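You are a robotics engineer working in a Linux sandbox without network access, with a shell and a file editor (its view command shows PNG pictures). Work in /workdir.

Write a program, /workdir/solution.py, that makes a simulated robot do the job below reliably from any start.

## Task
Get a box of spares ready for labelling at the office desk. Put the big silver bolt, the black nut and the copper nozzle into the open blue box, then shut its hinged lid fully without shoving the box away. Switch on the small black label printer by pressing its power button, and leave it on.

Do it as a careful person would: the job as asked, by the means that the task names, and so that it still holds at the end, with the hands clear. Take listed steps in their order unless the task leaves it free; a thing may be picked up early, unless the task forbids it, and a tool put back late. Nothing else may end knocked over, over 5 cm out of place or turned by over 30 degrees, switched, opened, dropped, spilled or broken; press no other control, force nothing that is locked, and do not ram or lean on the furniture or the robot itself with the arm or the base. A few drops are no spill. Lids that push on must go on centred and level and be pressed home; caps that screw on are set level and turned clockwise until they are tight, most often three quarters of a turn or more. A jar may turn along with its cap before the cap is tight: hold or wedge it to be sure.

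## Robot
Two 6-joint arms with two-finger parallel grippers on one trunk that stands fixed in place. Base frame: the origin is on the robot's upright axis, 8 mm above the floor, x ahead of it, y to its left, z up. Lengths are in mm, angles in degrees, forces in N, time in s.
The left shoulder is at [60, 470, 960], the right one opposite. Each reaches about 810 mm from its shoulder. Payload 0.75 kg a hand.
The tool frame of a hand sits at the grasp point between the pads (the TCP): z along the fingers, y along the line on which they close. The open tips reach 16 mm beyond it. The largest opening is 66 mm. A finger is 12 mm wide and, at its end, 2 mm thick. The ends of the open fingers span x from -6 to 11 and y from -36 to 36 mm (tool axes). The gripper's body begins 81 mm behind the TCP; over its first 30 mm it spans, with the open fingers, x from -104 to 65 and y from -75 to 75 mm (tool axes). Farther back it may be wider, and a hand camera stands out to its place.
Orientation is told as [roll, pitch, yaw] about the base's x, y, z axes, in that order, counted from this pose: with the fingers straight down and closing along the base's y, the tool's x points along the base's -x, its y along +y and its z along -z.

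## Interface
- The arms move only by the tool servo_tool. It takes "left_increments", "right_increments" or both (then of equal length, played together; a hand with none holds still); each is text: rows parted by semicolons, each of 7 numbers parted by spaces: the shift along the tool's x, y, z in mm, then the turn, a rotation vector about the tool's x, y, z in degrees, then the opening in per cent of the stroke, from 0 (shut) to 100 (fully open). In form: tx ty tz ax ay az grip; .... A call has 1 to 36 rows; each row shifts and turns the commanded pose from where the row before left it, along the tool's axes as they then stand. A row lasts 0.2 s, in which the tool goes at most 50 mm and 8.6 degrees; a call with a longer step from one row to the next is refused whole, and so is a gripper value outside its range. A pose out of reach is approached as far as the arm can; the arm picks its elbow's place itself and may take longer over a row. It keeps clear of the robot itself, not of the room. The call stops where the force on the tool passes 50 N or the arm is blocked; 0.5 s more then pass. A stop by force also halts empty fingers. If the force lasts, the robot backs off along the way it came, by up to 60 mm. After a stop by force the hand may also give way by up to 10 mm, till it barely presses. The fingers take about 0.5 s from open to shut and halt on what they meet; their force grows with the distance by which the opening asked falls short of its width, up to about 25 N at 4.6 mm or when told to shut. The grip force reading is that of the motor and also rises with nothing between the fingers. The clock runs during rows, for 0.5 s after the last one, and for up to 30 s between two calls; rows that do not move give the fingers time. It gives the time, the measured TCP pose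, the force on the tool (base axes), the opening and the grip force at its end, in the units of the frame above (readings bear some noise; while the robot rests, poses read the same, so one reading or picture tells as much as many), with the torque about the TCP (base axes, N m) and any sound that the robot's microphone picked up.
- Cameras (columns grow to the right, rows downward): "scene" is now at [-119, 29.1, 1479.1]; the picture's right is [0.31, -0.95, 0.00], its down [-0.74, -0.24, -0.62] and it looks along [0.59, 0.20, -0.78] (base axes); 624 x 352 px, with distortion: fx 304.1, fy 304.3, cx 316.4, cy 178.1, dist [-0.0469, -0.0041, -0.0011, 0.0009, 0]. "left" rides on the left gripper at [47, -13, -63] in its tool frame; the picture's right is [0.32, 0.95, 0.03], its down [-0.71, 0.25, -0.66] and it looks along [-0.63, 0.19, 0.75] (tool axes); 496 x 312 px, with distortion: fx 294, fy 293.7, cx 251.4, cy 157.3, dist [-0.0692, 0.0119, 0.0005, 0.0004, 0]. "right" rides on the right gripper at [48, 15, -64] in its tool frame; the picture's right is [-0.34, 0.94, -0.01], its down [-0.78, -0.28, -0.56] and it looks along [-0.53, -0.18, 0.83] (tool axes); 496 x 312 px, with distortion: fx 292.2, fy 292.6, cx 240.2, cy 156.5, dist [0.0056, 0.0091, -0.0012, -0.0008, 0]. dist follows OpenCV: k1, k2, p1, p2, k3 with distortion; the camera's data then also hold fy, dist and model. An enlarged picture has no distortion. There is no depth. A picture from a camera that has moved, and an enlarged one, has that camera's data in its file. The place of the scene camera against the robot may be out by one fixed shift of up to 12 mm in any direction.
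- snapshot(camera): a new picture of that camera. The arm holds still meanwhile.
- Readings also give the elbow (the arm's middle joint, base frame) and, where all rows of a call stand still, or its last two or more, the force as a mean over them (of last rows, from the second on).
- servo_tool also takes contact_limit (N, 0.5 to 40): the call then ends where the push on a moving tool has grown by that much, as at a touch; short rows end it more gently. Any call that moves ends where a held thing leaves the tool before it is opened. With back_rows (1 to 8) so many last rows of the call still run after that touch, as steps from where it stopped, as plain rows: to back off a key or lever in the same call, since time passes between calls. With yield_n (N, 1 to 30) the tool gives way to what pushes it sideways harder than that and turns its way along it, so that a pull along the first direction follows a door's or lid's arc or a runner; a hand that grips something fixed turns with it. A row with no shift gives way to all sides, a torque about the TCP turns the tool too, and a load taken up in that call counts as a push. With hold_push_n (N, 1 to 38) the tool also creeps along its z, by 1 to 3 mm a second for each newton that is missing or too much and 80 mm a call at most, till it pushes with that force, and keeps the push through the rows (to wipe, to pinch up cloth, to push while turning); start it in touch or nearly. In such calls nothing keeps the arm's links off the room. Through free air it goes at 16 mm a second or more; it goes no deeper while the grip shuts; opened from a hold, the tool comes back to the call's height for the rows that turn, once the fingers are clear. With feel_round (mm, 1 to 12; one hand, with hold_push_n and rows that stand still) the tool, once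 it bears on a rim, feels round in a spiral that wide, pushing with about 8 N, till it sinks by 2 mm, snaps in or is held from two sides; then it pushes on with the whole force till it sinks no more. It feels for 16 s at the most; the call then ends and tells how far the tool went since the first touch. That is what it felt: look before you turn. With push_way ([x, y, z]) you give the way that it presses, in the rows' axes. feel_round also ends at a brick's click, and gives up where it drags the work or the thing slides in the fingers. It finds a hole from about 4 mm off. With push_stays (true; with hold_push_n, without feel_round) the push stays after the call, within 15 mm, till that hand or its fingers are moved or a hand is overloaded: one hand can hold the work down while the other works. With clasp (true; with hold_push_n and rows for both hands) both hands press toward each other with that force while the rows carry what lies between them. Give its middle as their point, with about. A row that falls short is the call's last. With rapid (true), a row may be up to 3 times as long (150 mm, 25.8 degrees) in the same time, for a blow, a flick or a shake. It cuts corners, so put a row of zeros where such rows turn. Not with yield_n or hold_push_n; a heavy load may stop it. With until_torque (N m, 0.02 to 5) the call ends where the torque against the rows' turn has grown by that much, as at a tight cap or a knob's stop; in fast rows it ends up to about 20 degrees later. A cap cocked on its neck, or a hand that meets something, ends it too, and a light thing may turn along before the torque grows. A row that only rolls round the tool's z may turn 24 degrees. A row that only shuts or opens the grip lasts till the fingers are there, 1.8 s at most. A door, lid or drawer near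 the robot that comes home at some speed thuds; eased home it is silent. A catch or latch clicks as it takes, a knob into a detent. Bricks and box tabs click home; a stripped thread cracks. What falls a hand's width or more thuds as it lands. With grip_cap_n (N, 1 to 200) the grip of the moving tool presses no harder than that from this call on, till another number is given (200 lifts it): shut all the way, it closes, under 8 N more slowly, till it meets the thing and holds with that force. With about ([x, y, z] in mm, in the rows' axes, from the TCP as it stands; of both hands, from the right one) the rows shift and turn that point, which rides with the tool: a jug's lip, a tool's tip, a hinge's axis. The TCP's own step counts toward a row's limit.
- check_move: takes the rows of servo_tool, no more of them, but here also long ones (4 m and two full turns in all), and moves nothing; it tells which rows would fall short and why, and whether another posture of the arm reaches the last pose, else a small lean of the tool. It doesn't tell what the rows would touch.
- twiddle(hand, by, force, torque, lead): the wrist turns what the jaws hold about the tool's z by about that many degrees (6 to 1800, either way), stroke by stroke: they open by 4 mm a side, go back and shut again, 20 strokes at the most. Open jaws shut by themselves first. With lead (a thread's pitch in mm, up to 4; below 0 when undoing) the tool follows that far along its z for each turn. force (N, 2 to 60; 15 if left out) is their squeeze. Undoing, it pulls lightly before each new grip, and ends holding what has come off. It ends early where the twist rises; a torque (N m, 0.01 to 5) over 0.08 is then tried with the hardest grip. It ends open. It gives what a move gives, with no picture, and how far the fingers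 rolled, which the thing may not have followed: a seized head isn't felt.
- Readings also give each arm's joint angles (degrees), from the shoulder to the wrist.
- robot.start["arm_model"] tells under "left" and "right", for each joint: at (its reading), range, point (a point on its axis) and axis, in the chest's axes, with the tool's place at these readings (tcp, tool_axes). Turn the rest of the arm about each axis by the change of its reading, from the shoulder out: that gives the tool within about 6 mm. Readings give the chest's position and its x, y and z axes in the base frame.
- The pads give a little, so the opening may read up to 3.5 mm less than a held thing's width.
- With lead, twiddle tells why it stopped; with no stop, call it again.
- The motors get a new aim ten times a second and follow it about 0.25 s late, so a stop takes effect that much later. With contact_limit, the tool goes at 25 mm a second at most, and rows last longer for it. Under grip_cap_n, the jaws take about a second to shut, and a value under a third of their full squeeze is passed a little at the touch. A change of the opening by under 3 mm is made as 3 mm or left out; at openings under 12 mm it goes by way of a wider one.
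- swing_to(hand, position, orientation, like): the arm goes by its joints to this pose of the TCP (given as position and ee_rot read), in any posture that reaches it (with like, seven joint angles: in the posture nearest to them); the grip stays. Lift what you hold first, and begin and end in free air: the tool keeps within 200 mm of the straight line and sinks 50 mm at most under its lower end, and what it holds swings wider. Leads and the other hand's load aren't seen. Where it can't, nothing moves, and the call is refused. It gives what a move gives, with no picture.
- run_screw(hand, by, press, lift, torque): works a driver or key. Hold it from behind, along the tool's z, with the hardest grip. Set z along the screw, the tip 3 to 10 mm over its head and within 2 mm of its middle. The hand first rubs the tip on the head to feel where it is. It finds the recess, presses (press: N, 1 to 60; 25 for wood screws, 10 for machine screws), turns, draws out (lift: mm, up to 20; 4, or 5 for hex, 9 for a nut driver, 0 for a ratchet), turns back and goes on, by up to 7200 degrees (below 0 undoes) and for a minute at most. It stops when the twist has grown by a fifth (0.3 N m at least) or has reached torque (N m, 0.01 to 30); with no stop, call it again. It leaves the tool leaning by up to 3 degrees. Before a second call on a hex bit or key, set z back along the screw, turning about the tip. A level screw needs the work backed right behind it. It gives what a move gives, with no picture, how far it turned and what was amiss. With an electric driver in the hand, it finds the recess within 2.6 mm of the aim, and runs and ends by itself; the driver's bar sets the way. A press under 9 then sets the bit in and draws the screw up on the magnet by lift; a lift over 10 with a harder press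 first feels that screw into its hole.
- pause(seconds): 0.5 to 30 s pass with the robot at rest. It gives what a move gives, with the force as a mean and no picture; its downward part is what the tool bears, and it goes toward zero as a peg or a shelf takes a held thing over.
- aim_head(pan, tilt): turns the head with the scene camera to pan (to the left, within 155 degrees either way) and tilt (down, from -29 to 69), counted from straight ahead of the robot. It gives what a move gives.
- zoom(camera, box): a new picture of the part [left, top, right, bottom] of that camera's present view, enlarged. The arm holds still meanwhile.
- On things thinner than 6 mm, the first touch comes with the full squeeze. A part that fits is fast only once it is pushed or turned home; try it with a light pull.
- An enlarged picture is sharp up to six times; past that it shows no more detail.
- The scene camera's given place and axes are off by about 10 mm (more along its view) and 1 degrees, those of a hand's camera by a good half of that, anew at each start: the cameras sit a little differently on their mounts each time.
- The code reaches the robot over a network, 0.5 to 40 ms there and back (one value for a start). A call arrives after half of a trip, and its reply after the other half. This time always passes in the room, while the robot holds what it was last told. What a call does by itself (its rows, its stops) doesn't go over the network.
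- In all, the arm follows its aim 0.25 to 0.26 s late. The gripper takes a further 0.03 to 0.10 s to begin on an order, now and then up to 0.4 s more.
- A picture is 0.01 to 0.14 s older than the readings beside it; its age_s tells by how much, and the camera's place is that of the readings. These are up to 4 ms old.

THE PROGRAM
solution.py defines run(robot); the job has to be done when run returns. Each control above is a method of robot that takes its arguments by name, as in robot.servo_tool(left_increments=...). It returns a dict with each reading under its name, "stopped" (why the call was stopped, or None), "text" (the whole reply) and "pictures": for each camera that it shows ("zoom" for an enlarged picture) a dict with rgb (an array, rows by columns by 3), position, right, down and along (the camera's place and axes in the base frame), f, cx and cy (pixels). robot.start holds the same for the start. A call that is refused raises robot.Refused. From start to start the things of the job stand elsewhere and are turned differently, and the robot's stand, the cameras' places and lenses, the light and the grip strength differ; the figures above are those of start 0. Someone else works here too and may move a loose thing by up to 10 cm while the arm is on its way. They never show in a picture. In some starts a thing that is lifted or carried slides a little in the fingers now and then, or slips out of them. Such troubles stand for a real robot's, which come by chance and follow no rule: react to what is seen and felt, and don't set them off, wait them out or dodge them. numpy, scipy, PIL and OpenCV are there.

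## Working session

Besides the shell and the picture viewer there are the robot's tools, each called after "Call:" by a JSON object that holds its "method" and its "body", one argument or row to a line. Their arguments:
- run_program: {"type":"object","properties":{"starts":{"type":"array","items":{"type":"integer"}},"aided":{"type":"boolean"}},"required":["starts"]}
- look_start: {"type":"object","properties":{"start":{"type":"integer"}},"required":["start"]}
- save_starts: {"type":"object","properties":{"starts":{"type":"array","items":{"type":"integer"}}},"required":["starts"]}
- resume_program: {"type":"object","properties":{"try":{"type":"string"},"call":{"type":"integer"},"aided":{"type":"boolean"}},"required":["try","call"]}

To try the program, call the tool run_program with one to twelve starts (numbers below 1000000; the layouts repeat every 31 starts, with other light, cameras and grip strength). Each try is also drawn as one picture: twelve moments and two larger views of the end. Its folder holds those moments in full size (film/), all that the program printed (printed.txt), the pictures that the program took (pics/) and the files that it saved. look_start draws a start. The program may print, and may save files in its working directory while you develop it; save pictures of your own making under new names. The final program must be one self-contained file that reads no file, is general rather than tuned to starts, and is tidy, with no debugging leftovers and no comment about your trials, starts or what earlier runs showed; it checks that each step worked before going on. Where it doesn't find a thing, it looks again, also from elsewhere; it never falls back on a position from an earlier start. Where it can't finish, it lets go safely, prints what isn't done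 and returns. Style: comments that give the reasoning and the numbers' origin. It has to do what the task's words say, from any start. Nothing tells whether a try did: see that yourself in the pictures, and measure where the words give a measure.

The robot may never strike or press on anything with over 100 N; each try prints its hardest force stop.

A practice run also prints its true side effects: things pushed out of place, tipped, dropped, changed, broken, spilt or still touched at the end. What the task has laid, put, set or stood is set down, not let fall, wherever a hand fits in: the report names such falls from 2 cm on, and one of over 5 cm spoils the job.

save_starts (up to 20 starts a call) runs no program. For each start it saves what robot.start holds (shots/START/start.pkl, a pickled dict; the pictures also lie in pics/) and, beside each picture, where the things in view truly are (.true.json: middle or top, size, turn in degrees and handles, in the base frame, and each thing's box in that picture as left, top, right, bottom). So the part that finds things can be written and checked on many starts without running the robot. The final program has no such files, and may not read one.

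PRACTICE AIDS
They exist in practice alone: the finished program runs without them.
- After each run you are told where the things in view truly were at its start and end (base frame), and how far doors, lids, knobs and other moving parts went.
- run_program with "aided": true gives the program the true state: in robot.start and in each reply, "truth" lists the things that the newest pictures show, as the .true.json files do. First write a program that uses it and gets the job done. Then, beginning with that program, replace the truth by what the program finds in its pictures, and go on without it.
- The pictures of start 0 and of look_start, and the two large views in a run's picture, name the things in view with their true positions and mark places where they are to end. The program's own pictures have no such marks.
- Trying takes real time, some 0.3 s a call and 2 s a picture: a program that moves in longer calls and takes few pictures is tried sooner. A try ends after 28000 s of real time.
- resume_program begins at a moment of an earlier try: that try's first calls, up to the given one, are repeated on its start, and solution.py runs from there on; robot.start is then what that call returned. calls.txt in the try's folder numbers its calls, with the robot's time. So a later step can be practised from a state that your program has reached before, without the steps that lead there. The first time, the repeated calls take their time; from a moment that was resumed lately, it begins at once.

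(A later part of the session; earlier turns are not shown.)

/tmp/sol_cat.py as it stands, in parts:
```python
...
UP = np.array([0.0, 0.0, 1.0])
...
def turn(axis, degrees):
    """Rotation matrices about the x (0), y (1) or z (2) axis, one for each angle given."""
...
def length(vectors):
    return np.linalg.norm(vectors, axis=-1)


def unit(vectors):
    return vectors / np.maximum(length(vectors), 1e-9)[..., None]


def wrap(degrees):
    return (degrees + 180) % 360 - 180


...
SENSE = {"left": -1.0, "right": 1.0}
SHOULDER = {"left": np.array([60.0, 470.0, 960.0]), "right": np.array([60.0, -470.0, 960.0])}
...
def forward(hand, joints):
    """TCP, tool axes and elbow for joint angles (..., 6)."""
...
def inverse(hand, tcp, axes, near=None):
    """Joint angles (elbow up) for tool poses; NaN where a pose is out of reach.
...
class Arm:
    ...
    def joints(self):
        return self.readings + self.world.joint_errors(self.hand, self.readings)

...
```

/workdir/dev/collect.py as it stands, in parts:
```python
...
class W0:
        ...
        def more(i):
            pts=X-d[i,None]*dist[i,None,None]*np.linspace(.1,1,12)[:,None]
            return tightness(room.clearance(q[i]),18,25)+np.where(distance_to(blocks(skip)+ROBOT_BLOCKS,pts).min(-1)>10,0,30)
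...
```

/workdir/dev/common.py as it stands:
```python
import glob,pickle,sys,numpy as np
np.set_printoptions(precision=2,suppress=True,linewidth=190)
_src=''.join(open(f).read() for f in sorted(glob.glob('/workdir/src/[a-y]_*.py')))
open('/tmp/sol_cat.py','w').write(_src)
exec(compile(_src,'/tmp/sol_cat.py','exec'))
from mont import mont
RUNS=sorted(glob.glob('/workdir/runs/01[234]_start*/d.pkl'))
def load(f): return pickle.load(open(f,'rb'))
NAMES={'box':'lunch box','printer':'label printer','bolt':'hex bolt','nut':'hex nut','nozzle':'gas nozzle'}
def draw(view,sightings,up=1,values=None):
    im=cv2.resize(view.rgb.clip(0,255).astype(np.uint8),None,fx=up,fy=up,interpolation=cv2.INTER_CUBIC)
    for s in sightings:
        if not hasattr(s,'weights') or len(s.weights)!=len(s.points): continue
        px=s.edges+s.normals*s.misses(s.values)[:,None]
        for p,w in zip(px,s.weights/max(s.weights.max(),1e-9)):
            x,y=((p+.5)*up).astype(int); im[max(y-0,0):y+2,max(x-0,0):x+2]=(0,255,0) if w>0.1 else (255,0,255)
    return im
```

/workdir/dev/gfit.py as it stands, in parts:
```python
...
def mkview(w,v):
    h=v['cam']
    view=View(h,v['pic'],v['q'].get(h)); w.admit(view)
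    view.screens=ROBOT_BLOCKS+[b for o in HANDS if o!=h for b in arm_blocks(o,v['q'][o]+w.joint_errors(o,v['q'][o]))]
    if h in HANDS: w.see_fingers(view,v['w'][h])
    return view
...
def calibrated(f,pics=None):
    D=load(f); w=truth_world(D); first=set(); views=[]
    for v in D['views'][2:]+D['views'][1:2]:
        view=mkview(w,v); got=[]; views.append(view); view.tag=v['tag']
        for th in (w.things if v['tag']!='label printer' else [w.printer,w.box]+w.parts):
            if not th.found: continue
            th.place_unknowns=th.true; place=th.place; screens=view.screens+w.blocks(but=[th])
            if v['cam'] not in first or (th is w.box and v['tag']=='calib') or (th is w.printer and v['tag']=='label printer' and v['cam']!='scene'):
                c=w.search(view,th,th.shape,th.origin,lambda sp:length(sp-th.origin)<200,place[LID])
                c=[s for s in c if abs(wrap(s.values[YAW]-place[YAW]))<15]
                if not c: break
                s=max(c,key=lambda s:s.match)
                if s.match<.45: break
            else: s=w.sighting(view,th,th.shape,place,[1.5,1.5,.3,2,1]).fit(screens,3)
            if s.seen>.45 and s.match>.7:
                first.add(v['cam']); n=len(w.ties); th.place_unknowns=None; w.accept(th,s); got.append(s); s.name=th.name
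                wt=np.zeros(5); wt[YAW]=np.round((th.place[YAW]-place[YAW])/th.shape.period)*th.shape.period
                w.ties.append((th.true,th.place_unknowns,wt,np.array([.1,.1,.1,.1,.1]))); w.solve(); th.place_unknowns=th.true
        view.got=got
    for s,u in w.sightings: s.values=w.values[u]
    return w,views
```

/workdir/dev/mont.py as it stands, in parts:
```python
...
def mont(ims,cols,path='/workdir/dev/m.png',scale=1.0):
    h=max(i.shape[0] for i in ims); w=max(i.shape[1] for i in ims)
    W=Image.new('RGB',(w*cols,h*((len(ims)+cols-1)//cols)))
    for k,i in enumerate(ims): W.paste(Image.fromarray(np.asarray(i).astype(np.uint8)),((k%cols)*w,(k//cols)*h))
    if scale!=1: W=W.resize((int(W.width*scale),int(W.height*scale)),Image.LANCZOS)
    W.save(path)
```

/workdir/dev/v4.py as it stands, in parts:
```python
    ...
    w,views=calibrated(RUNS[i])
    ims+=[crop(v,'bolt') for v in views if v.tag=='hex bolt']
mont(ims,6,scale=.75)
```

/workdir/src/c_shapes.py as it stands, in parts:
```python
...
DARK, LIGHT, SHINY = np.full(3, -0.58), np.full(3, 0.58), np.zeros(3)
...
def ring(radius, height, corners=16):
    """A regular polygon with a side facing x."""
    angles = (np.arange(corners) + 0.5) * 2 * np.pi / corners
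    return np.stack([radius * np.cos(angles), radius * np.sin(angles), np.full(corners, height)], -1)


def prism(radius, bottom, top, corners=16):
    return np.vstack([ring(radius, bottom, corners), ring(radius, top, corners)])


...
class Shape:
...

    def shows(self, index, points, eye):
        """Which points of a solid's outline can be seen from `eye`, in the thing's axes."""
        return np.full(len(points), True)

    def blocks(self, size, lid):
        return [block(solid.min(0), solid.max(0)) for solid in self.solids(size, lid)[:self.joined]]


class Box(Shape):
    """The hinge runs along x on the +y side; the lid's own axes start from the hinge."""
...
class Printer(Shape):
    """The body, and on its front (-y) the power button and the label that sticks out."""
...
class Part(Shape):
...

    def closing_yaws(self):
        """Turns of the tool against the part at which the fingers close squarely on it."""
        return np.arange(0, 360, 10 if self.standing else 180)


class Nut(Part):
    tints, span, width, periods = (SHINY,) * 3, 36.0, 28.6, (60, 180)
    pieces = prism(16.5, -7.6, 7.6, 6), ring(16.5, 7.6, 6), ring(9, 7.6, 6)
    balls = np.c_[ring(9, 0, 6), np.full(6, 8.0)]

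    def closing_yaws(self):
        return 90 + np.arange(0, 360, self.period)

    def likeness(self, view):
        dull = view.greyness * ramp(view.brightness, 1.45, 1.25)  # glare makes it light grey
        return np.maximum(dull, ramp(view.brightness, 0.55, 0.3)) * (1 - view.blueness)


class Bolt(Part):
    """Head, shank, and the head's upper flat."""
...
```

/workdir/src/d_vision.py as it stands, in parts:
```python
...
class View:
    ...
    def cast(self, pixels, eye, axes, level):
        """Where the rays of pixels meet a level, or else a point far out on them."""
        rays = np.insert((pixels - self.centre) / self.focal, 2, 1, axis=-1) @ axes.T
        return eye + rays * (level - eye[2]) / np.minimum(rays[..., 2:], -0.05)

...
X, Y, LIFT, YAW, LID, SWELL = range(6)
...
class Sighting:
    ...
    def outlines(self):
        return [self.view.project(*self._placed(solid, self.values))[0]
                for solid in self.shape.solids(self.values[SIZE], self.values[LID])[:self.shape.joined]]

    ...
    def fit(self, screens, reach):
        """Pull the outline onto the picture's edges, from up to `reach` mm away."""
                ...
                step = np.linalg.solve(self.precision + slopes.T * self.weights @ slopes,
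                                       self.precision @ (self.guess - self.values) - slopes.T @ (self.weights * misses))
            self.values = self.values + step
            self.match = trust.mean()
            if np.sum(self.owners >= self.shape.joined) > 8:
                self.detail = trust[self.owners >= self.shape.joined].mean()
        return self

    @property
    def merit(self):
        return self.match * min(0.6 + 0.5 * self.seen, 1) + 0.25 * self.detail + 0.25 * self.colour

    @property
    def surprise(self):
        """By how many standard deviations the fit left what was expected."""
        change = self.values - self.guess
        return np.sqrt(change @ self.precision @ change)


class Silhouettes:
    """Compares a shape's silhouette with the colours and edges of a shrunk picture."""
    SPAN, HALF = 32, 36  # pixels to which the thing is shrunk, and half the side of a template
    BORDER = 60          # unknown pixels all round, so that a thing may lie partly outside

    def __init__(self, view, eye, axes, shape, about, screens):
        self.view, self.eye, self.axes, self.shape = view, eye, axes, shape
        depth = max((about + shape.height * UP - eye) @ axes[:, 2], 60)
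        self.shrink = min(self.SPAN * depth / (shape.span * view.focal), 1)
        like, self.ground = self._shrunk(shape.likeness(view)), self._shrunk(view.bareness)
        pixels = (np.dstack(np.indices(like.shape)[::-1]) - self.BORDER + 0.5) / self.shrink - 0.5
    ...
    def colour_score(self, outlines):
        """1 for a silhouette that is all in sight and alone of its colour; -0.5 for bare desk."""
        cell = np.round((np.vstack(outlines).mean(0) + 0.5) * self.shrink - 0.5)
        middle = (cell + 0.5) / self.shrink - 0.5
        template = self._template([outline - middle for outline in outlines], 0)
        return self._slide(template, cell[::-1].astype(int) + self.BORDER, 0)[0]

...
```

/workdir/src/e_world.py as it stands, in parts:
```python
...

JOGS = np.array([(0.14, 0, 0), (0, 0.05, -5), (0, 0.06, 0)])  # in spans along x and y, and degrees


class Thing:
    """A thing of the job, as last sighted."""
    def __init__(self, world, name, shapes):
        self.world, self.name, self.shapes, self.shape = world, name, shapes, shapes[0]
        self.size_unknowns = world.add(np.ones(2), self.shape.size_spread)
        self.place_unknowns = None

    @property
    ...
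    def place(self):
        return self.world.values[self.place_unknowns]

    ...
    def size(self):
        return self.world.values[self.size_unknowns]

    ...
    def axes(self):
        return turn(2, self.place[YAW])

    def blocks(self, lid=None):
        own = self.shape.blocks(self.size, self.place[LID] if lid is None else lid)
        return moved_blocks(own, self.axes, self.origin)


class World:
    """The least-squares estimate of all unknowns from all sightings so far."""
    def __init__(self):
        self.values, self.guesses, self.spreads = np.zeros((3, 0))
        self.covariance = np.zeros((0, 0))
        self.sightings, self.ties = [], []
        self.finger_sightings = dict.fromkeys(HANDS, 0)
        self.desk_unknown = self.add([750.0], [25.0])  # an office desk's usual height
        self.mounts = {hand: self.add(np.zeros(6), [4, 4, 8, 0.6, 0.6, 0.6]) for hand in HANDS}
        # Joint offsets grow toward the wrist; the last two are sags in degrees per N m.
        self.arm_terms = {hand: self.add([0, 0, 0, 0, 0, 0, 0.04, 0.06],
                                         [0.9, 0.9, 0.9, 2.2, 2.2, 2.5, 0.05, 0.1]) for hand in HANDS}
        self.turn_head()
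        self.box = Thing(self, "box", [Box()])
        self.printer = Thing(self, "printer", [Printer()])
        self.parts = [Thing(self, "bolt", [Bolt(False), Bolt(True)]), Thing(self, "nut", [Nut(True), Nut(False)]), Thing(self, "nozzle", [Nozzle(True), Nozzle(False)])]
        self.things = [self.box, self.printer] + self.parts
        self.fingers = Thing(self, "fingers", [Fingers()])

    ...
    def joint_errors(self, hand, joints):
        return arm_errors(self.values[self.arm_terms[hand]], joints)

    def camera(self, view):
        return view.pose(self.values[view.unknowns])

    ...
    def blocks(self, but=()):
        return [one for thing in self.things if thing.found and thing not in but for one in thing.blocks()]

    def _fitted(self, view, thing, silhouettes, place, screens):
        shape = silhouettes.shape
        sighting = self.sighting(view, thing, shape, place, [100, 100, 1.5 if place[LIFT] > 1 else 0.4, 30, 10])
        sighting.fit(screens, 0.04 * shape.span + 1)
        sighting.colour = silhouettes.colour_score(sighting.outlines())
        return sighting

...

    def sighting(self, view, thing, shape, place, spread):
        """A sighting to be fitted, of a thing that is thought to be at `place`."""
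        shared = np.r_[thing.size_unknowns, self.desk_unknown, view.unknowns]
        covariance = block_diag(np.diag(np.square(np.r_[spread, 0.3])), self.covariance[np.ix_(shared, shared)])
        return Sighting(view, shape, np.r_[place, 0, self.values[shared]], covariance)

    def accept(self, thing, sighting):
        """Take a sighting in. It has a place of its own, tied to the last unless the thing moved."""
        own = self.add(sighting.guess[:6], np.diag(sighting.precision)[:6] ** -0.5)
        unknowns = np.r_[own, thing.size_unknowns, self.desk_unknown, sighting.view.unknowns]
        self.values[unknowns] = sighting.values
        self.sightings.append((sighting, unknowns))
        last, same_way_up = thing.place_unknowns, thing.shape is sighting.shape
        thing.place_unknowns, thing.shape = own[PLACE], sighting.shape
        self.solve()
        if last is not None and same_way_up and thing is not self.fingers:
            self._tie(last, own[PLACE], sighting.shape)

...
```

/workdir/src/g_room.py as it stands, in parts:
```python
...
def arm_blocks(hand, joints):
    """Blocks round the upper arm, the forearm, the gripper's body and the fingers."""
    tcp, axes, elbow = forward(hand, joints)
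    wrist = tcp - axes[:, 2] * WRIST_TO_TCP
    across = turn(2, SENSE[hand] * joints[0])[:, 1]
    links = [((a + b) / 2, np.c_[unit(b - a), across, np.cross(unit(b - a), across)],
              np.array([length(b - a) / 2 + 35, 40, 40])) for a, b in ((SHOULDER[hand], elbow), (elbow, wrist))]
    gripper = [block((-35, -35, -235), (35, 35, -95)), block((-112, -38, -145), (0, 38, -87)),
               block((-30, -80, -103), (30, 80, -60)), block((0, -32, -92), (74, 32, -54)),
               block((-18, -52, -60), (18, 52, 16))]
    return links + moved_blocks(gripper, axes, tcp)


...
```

View /workdir/dev/m.png

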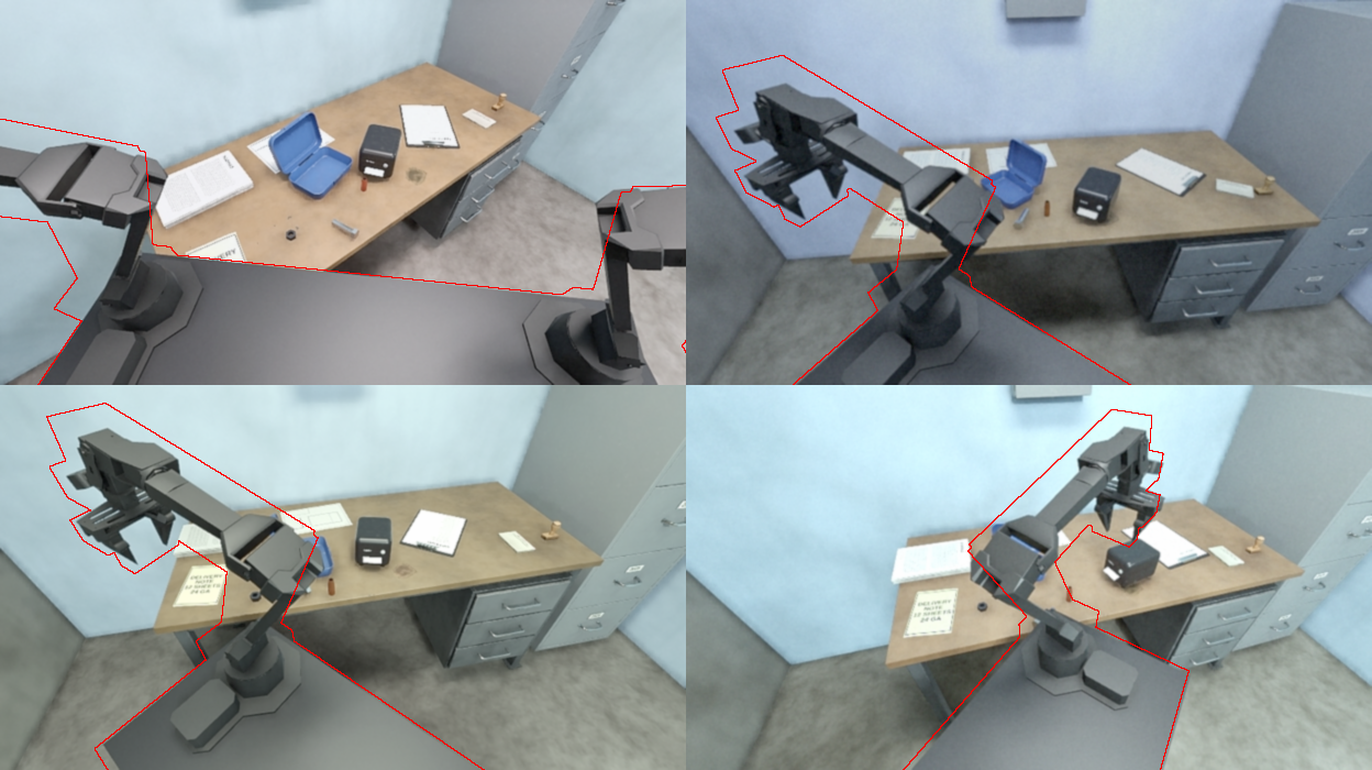

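```bash
cd /workdir/src && python - <<'E'
s=open('g_room.py').read()
a=s.index("    across = turn(2, SENSE"); b=s.index("    gripper = [")
s=s[:a]+'''    upper = turn(2, SENSE[hand] * joints[0]) @ turn(1, joints[1])
    crank = SHOULDER[hand] + upper[:, 2] * ((elbow - SHOULDER[hand]) @ upper[:, 2])
    links = [((a + b) / 2, np.c_[unit(b - a), upper[:, 1], np.cross(unit(b - a), upper[:, 1])],
              np.array([length(b - a) / 2 + 32, half, half]))
             for a, b, half in ((SHOULDER[hand], crank, 24), (crank, elbow, 38), (elbow, wrist, 36))]
'''+s[b:]
open('g_room.py','w').write(s)
s=open('c_shapes.py').read()
s=s.replace('''
    def shows(self, index, points, eye):
        facing = unit(eye - self.height * UP) @ self.posture[:, 2]
        return np.full(len(points), (True, facing > 0.25, facing < -0.25)[index])
''','')
s=s.replace('''    def closing_yaws(self):
        """Turns''','''    def shows(self, index, points, eye):
        """A flat detail on an end shows only from that side."""
        end = self.pieces[index][:, 2]
        facing = np.sign(end[0]) * unit(eye - self.height * UP) @ self.posture[:, 2]
        return np.full(len(points), np.ptp(end) > 0 or facing > 0.25)

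    def closing_yaws(self):
        """Turns''')
s=s.replace('''    tints, span, width, periods = (SHINY,) * 3, 36.0, 28.6, (60, 180)
    pieces = prism(16.5, -7.6, 7.6, 6), ring(16.5, 7.6, 6), ring(9, 7.6, 6)
''','''    """A six-sided body, and on each face its rim and its hole."""
    tints, span, width, periods = (SHINY,) * 5, 36.0, 28.6, (60, 180)
    pieces = [prism(16.5, -7.6, 7.6, 6)] + [ring(radius, z, 6) for radius in (16.5, 9) for z in (-7.6, 7.6)]
''')
open('c_shapes.py','w').write(s)
s=open('d_vision.py').read()
s=s.replace('''    @property
    def surprise(self):
        """By how many standard deviations the fit left what was expected."""
        change = self.values - self.guess
        return np.sqrt(change @ self.precision @ change)
''','''    @property
    def surprise(self):
        """By how many standard deviations the fit left what was expected."""
        change = self.values - self.guess
        return np.sqrt(change @ self.precision @ change)

    def convinces(self, expected):
        """Clutter reaches a match of 0.65, and for the bolt, along the desk's edges, even more.

        So where the thing is not expected, its colour and the bolt's head have to bear it out.
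        """
        if self.seen < 0.45 or self.surprise > 5:
            return False
        if expected:
            return self.match > 0.68 and self.colour > -0.1
        if isinstance(self.shape, Bolt):
            return self.match > 0.75 and self.detail > 0.55 and self.seen > 0.6
        return self.match > 0.7 and self.detail > 0.35 and self.colour > 0.25 * self.seen and self.seen > 0.55
''')
open('d_vision.py','w').write(s)
s=open('e_world.py').read()
s=s.replace("[Bolt(False), Bolt(True)]","[Bolt(False)]")
a=s.index("    def _fitted("); b=s.index("    def sighting(")
s=s[:a]+'''    def in_tray(self, point):
        if not self.box.found:
            return False
        x, y, _ = np.abs((point - self.box.origin) @ self.box.axes) / self.box.size[0]
        return x < Box.HALF_LENGTH and y < Box.HALF_WIDTH

'''+s[b:]
s=s.rstrip('\n')+'''


class Search:
    """Looks for a thing, lying one way up, in one picture."""
    JOGS = np.array([(0.14, 0, 0), (0, 0.05, -5), (0, 0.06, 0)])  # spans along x and y, degrees

    def __init__(self, world, view, thing, shape, about):
        self.world, self.view, self.thing, self.shape = world, view, thing, shape
        self.screens = view.screens + world.blocks(but=[thing])
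        self.silhouettes = Silhouettes(view, *world.camera(view), shape, about, self.screens)

    def fitted(self, x, y, yaw, lid):
        boxed = isinstance(self.shape, Part) and self.world.in_tray(np.array([x, y, 0]))
        sighting = self.world.sighting(self.view, self.thing, self.shape, [x, y, Box.FLOOR * boxed, yaw, lid],
                                       [100, 100, 1.5 if boxed else 0.4, 30, 10])
        sighting.fit(self.screens, 0.04 * self.shape.span + 1)
        sighting.colour = self.silhouettes.colour_score(sighting.outlines())
        return sighting

    def polished(self, sighting):
        """A middling fit may cling to a facet or a shadow: jog it and keep what fits better."""
        for along, across, twist in np.r_[self.JOGS, -self.JOGS]:
            if 0.45 < sighting.match < 0.87:
                yaw, lid = sighting.values[[YAW, LID]]
                x, y, _ = sighting.values[:3] + turn(2, yaw) @ [along, across, 0] * self.shape.span
                sighting = max(sighting, self.fitted(x, y, yaw + twist, lid), key=lambda one: one.merit)
        return sighting

    def candidates(self, allowed, lid):
        solids = self.shape.solids(self.thing.size, lid)[:self.shape.joined]
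        found = [self.fitted(*start, lid) for start in self.silhouettes.search(solids, allowed)]
        found.sort(key=lambda sighting: -sighting.merit)
        return [self.polished(sighting) for sighting in found[:2]] + found[2:]


def candidates(world, view, thing, about, within):
    """Whatever looks like the thing within some distance of a spot on the desk, best first."""
    lids = [thing.place[LID]] if thing.found else [105.0, 70.0] if thing is world.box else [0.0]
    found = [sighting for shape in thing.shapes for lid in lids
             for sighting in Search(world, view, thing, shape, about).candidates(
                 lambda spots: length((spots - about)[..., :2]) < within, lid)]
    return sorted(found, key=lambda sighting: -sighting.merit - 0.06 * (sighting.shape is thing.shape))


def confirm(world, view, thing):
    """Take in a thing if the picture shows it where it was. Gives the sighting in any case."""
    search = Search(world, view, thing, thing.shape, thing.origin)
    sighting = search.polished(search.fitted(*thing.place[[X, Y, YAW, LID]]))
    if sighting.convinces(expected=length((sighting.values[:3] - thing.place[:3])[:2]) < 6):
        world.accept(thing, sighting)
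    return sighting


def discover(world, view, thing, about, within):
    """Take in a thing if the picture shows it near a spot. Tells whether it does."""
    for sighting in candidates(world, view, thing, about, within)[:3]:
        if sighting.convinces(expected=False):
            world.accept(thing, sighting)
            return True
    return False


'''
s=s.replace("JOGS = np.array([(0.14, 0, 0), (0, 0.05, -5), (0, 0.06, 0)])  # in spans along x and y, and degrees\n\n\n","")
s=s.replace("        self.sightings.append((sighting, unknowns))\n","        self.sightings.append((sighting, unknowns))\n        thing.sighting = sighting\n").replace("        self.place_unknowns = None\n","        self.place_unknowns = self.sighting = None\n")
open('e_world.py','w').write(s)
s=open('../dev/gfit.py').read()
s=s.replace("c=w.search(view,th,th.shape,th.origin,lambda sp:length(sp-th.origin)<200,place[LID])","c=candidates(w,view,th,th.origin,200)")
open('../dev/gfit.py','w').write(s)
E
cd ../dev; cat > t_acc.py <<'E'
from gfit import *
from multiprocessing import Pool
def job(f):
    wt,tv=calibrated(f); D=load(f); w=World(); out=f[23:26]+' '; t0=time.process_time(); errs=[]; nc=0
    byname={NAMES[t.name]:t for t in w.things}; byname['calib']=w.box
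    for v,vt in zip(D['views'][2:],tv):
        if v['tag']=='calib':
            nc+=1
            if nc in SKIP: continue
        view=mkview(w,v); th=byname[v['tag']]; nt=len(w.ties)
        ok=th.found and confirm(w,view,th) is th.sighting
        if not ok: ok=discover(w,view,th,th.origin if th.found else view.cast(view.size/2,*w.camera(view),w.desk),150); out+='*'
        out+=v['cam'][0]+th.name[:3]+('' if ok else '!FAIL')+('' if len(w.ties)>nt or v['cam']=='scene' else '!untied')
        if v['cam']!='scene':
            for o in w.things:
                if ok and o is not th and o.found: confirm(w,view,o)
            if v['tag']!='calib' and th.found:
                h=v['cam']; tt=wt.things[w.things.index(th)]
                # drive the tool by the estimate to the thing; where does it truly get to?
                loc=Printer.BUTTON if th is w.printer else UP*10
                q=view.readings; a=forward(h,q+w.joint_errors(h,q))[1]; qq=inverse(h,th.origin+th.axes@loc*th.size[0],a,q); r=qq-w.joint_errors(h,qq)
                e=forward(h,r+wt.joint_errors(h,r))[0]-tt.origin-tt.axes@loc*tt.size[0]; out+=str(e.round(1)); errs.append(e)
        out+=' '
    return out+'desk%+.1f %.0fs'%(w.desk-wt.desk,time.process_time()-t0),errs
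SKIP=[int(a) for a in sys.argv[1:]]
with Pool(2) as p: R=p.map(job,RUNS)
for r in R: print(r[0].replace('  ',' ').replace('[ ','['))
print(np.nanmedian(np.abs(sum((r[1] for r in R),[])),0))
E
python t_acc.py 3
```

```text
124 *sbox *spri *sbol *snut *snoz lbox lbox lbox lbol[1.5 -0.7 -0.3] lnut[0.2 0.1 -1.2] lnoz[nan nan nan] *rpri[1.2 2.4 -1. ] rpri[0.7 1.9 0.2] desk-1.0 10s
125 *sbox *spri *sbol *snut *snoz *lbox lbox lbox lbol[2.6 -0.9 -0.5] lnut[-0.1 -0.8 0.7] lnoz[2.7 -0.5 -1.4] *rpri!FAIL!untied[1. -9.2 0.6] rpri[-3.8 5.4 -8.2] desk-0.0 11s
126 *sbox *spri *sbol *snut *snoz lbox lbox lbox lbol[-1.3 0.5 -0.3] lnut[-1.4 -0.4 0.4] lnoz[-0.8 1.1 -0.1] lpri[-0.6 1.4 0. ] lpri[-0.5 0.8 0.4] desk+2.5 10s
128 *sbox *spri!FAIL *sbol *snut *snoz *rbox rbox rbox rbol[-2.  4.1 -3. ] rnut[-1.1 2.7 -2.4] rnoz[-1.9 1.5 -2.3] *rpri!FAIL!untied *rpri!untied[174.4 73.5 -1.2] desk-0.9 10s
129 *sbox *sbol *snut *snoz lbox lbox lbox lbol[-0.8 0.4 -1. ] lnut[0.2 0.1 -0.5] lnoz[-0.6 0. -0.6] *rpri!FAIL!untied *rpri!untied[nan nan nan] desk+1.2 9s
132 *sbox *sbol *snut!FAIL *snoz lbox lbox lbox lbol[0.1 0.5 1.1] *lnut!untied[0.1 0.3 0.9] lnoz[-0.4 0.4 0.7] *lpri!untied[-0.1 -0.2 0.6] lpri[-0.4 -0.7 1. ] desk+0.9 6s
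133 *sbox *sbol *snut *snoz lbox lbox lbox lbol[-0.7 -1.4 0.6] lnut[0.3 -0.2 -0.3] lnoz[-0.1 0.3 -0.5] *rpri!untied[-2.3 -3.8 0.6] rpri[-3.4 -1.2 -1. ] desk+1.4 8s
134 *sbox *spri *sbol *snut *snoz rbox rbox rbox rbol[-0.9 -0.6 0.5] rnut[-1.6 -0.6 0.6] rnoz[-0.6 0.3 -0.3] rpri[-0.4 -0.1 0.2] rpri[-0.6 0.4 0. ] desk+2.2 9s
136 *sbox *spri *sbol *snut *snoz rbox rbox rbox rbol[-1.2 0.2 -0.5] rnut[-1.4 -0.1 0.4] rnoz[-0.4 0.2 -0.3] rpri[-0.7 -0.2 0. ] rpri[-0.9 0.8 -0.1] desk+0.8 7s
139 *sbox *sbol *snut *snoz!FAIL lbox lbox lbox lbol[0. 0.3 1.3] lnut[0.2 0. 0.9] *lnoz!untied[-0.3 1.  1.8] *lpri!untied[-0.6 1.1 0.7] lpri[-1.1 0.6 0.8] desk-0.0 8s
141 *sbox *spri!FAIL *sbol *snut *snoz!FAIL *rbox!FAIL!untied *rbox!FAIL!untied rbox rbol[6.7 1.4 -1.9] *rnut[9.3 -5.9 1.4] *rnoz!untied[3.2 -1.3 2.4] *rpri!untied[2.4 5.2 -0.2] rpri[2.2 5. 1.1] desk+1.1 11s
146 *sbox!FAIL *sbol!FAIL *snut!FAIL *snoz!FAIL *lbox!untied lbox lbox *lbol!untied[-0.3 -0.9 0.6] *lnut!untied[0.4 -1.1 2.2] *lnoz!untied[-0.6 -0.2 1.3] *lpri!untied[-1.  1.4 -0.5] lpri[-1.3 0.4 -1.5] desk+2.7 10s
147 *sbox!FAIL *sbol!FAIL *snut!FAIL *snoz *rbox!untied rbox rbox *rbol!untied[-14.6  0.7 -5.2] *rnut!FAIL!untied *rnoz[-0.2 0. -3.5] *rpri!untied[-1. -3.3 -1.4] rpri[0.2 -2.3 0.6] desk-2.2 9s
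148 *sbox *sbol *snut *snoz lbox lbox lbox lbol[nan nan nan] lnut[-0.4 -0.5 1.2] *rpri!untied[nan nan nan] *rpri!FAIL!untied[nan nan nan] desk+1.4 9s
[0.75 0.68 0.69]
```

```bash
cd /workdir/dev; cat > v9.py <<'E'
from gfit import *
from multiprocessing import Pool
def job(a):
    run,tags=a; D=load([f for f in RUNS if run in f][0]); w=World(); ims=[]; nc=0
    byname={NAMES[t.name]:t for t in w.things}; byname['calib']=w.box
    for v in D['views'][2:]:
        if v['tag']=='calib':
            nc+=1
            if nc==3: continue
        view=mkview(w,v); th=byname[v['tag']]; fs=[w.fingers.sighting] if w.fingers.sighting and w.fingers.sighting.view is view else []
        ok=th.found and confirm(w,view,th) is th.sighting; about=th.origin if th.found else view.cast(view.size/2,*w.camera(view),w.desk)
        ok=ok or discover(w,view,th,about,150)
        if v['cam']!='scene':
            if v['tag'] in tags:
                c=[th.sighting] if ok else candidates(w,view,th,about,150)[:1]
                im=draw(view,c+fs); cv2.putText(im,run+' '+str(ok)+''.join(' v%.2f m%.2f c%.2f d%.2f z%.1f'%(s.seen,s.match,s.colour,s.detail,s.surprise) for s in c),(3,305),0,.55,(255,255,0),2); ims.append(im)
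            for o in w.things:
                if ok and o is not th and o.found: confirm(w,view,o)
    return ims
P=['label printer']
with Pool(2) as p: mont(sum(p.map(job,[('125',P),('128',P),('129',P),('148',P),('141',['calib']),('147',['hex bolt','hex nut'])]),[]),5,scale=.75)
E
python v9.py
```

```text
(no output)
```

View /workdir/dev/m.png

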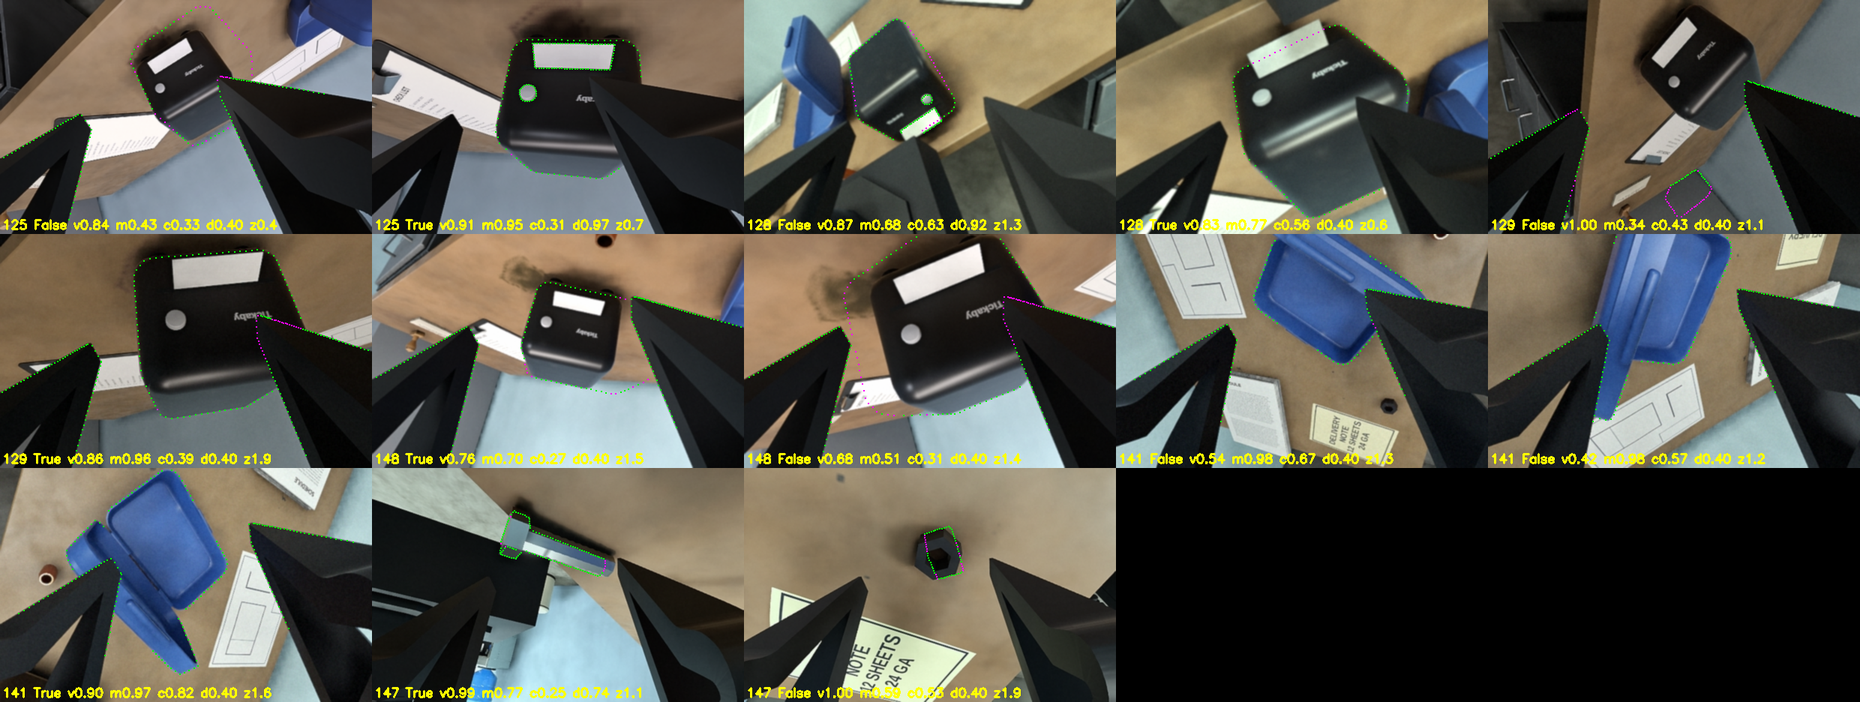

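```bash
cd /workdir/src && python - <<'E'
s=open('e_world.py').read()
a=s.index("    def polished("); b=s.index("    def candidates(self")
s=s[:a]+'''    def jogged(self, sighting, along, across, twist):
        """The better of a sighting and a new fit from a little aside."""
        yaw, lid = sighting.values[[YAW, LID]]
        x, y, _ = sighting.values[:3] + turn(2, yaw) @ [along, across, 0] * self.shape.span
        return max(sighting, self.fitted(x, y, yaw + twist, lid), key=lambda one: one.merit)

    def polished(self, sighting):
        """A middling fit may cling to a facet or a shadow: jog it while that helps."""
        for _ in range(3):
            before = sighting.merit
            for jog in np.r_[self.JOGS, -self.JOGS]:
                if 0.4 < sighting.match < 0.87:
                    sighting = self.jogged(sighting, *jog)
            if sighting.merit < before + 0.03:
                break
        return sighting

'''+s[b:]
s=s.replace("        return [self.polished(sighting) for sighting in found[:2]] + found[2:]","        return [self.polished(self.jogged(sighting, 0, 0, 180)) for sighting in found[:2]] + found[2:]")
s=s.replace('''    return sorted(found, key=lambda sighting: -sighting.merit - 0.06 * (sighting.shape is thing.shape))
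''','''
    def rank(sighting):
        unturned = thing.found and abs(wrap(sighting.values[YAW] - thing.place[YAW])) < 30
        return sighting.merit + (0.06 + 0.04 * unturned) * (sighting.shape is thing.shape)

    return sorted(found, key=rank, reverse=True)
''')
open('e_world.py','w').write(s)
s=open('d_vision.py').read()
a=s.index("        if self.seen < 0.45 or"); b=s.index("\n\nclass Silh")
s=s[:a]+'''        match = self.match - 0.6 * max(0.65 - self.seen, 0)  # the less is seen, the better it must fit
        if self.seen < 0.35 or self.surprise > 5:
            return False
        if expected:
            return match > 0.66 and self.colour > -0.1
        if isinstance(self.shape, Bolt):
            return match > 0.75 and self.detail > 0.55
        return match > 0.67 and self.detail > 0.35 and self.colour > 0.25 * self.seen
'''+s[b:]
open('d_vision.py','w').write(s)
E
cd ../dev; sed -i 's/candidates(w,view,th,about,150)\[:1\]/[s for s in candidates(w,view,th,about,150) if s.shape is th.shapes[0]][:1]/' v9.py; python v9.py
```

```text
(no output)
```

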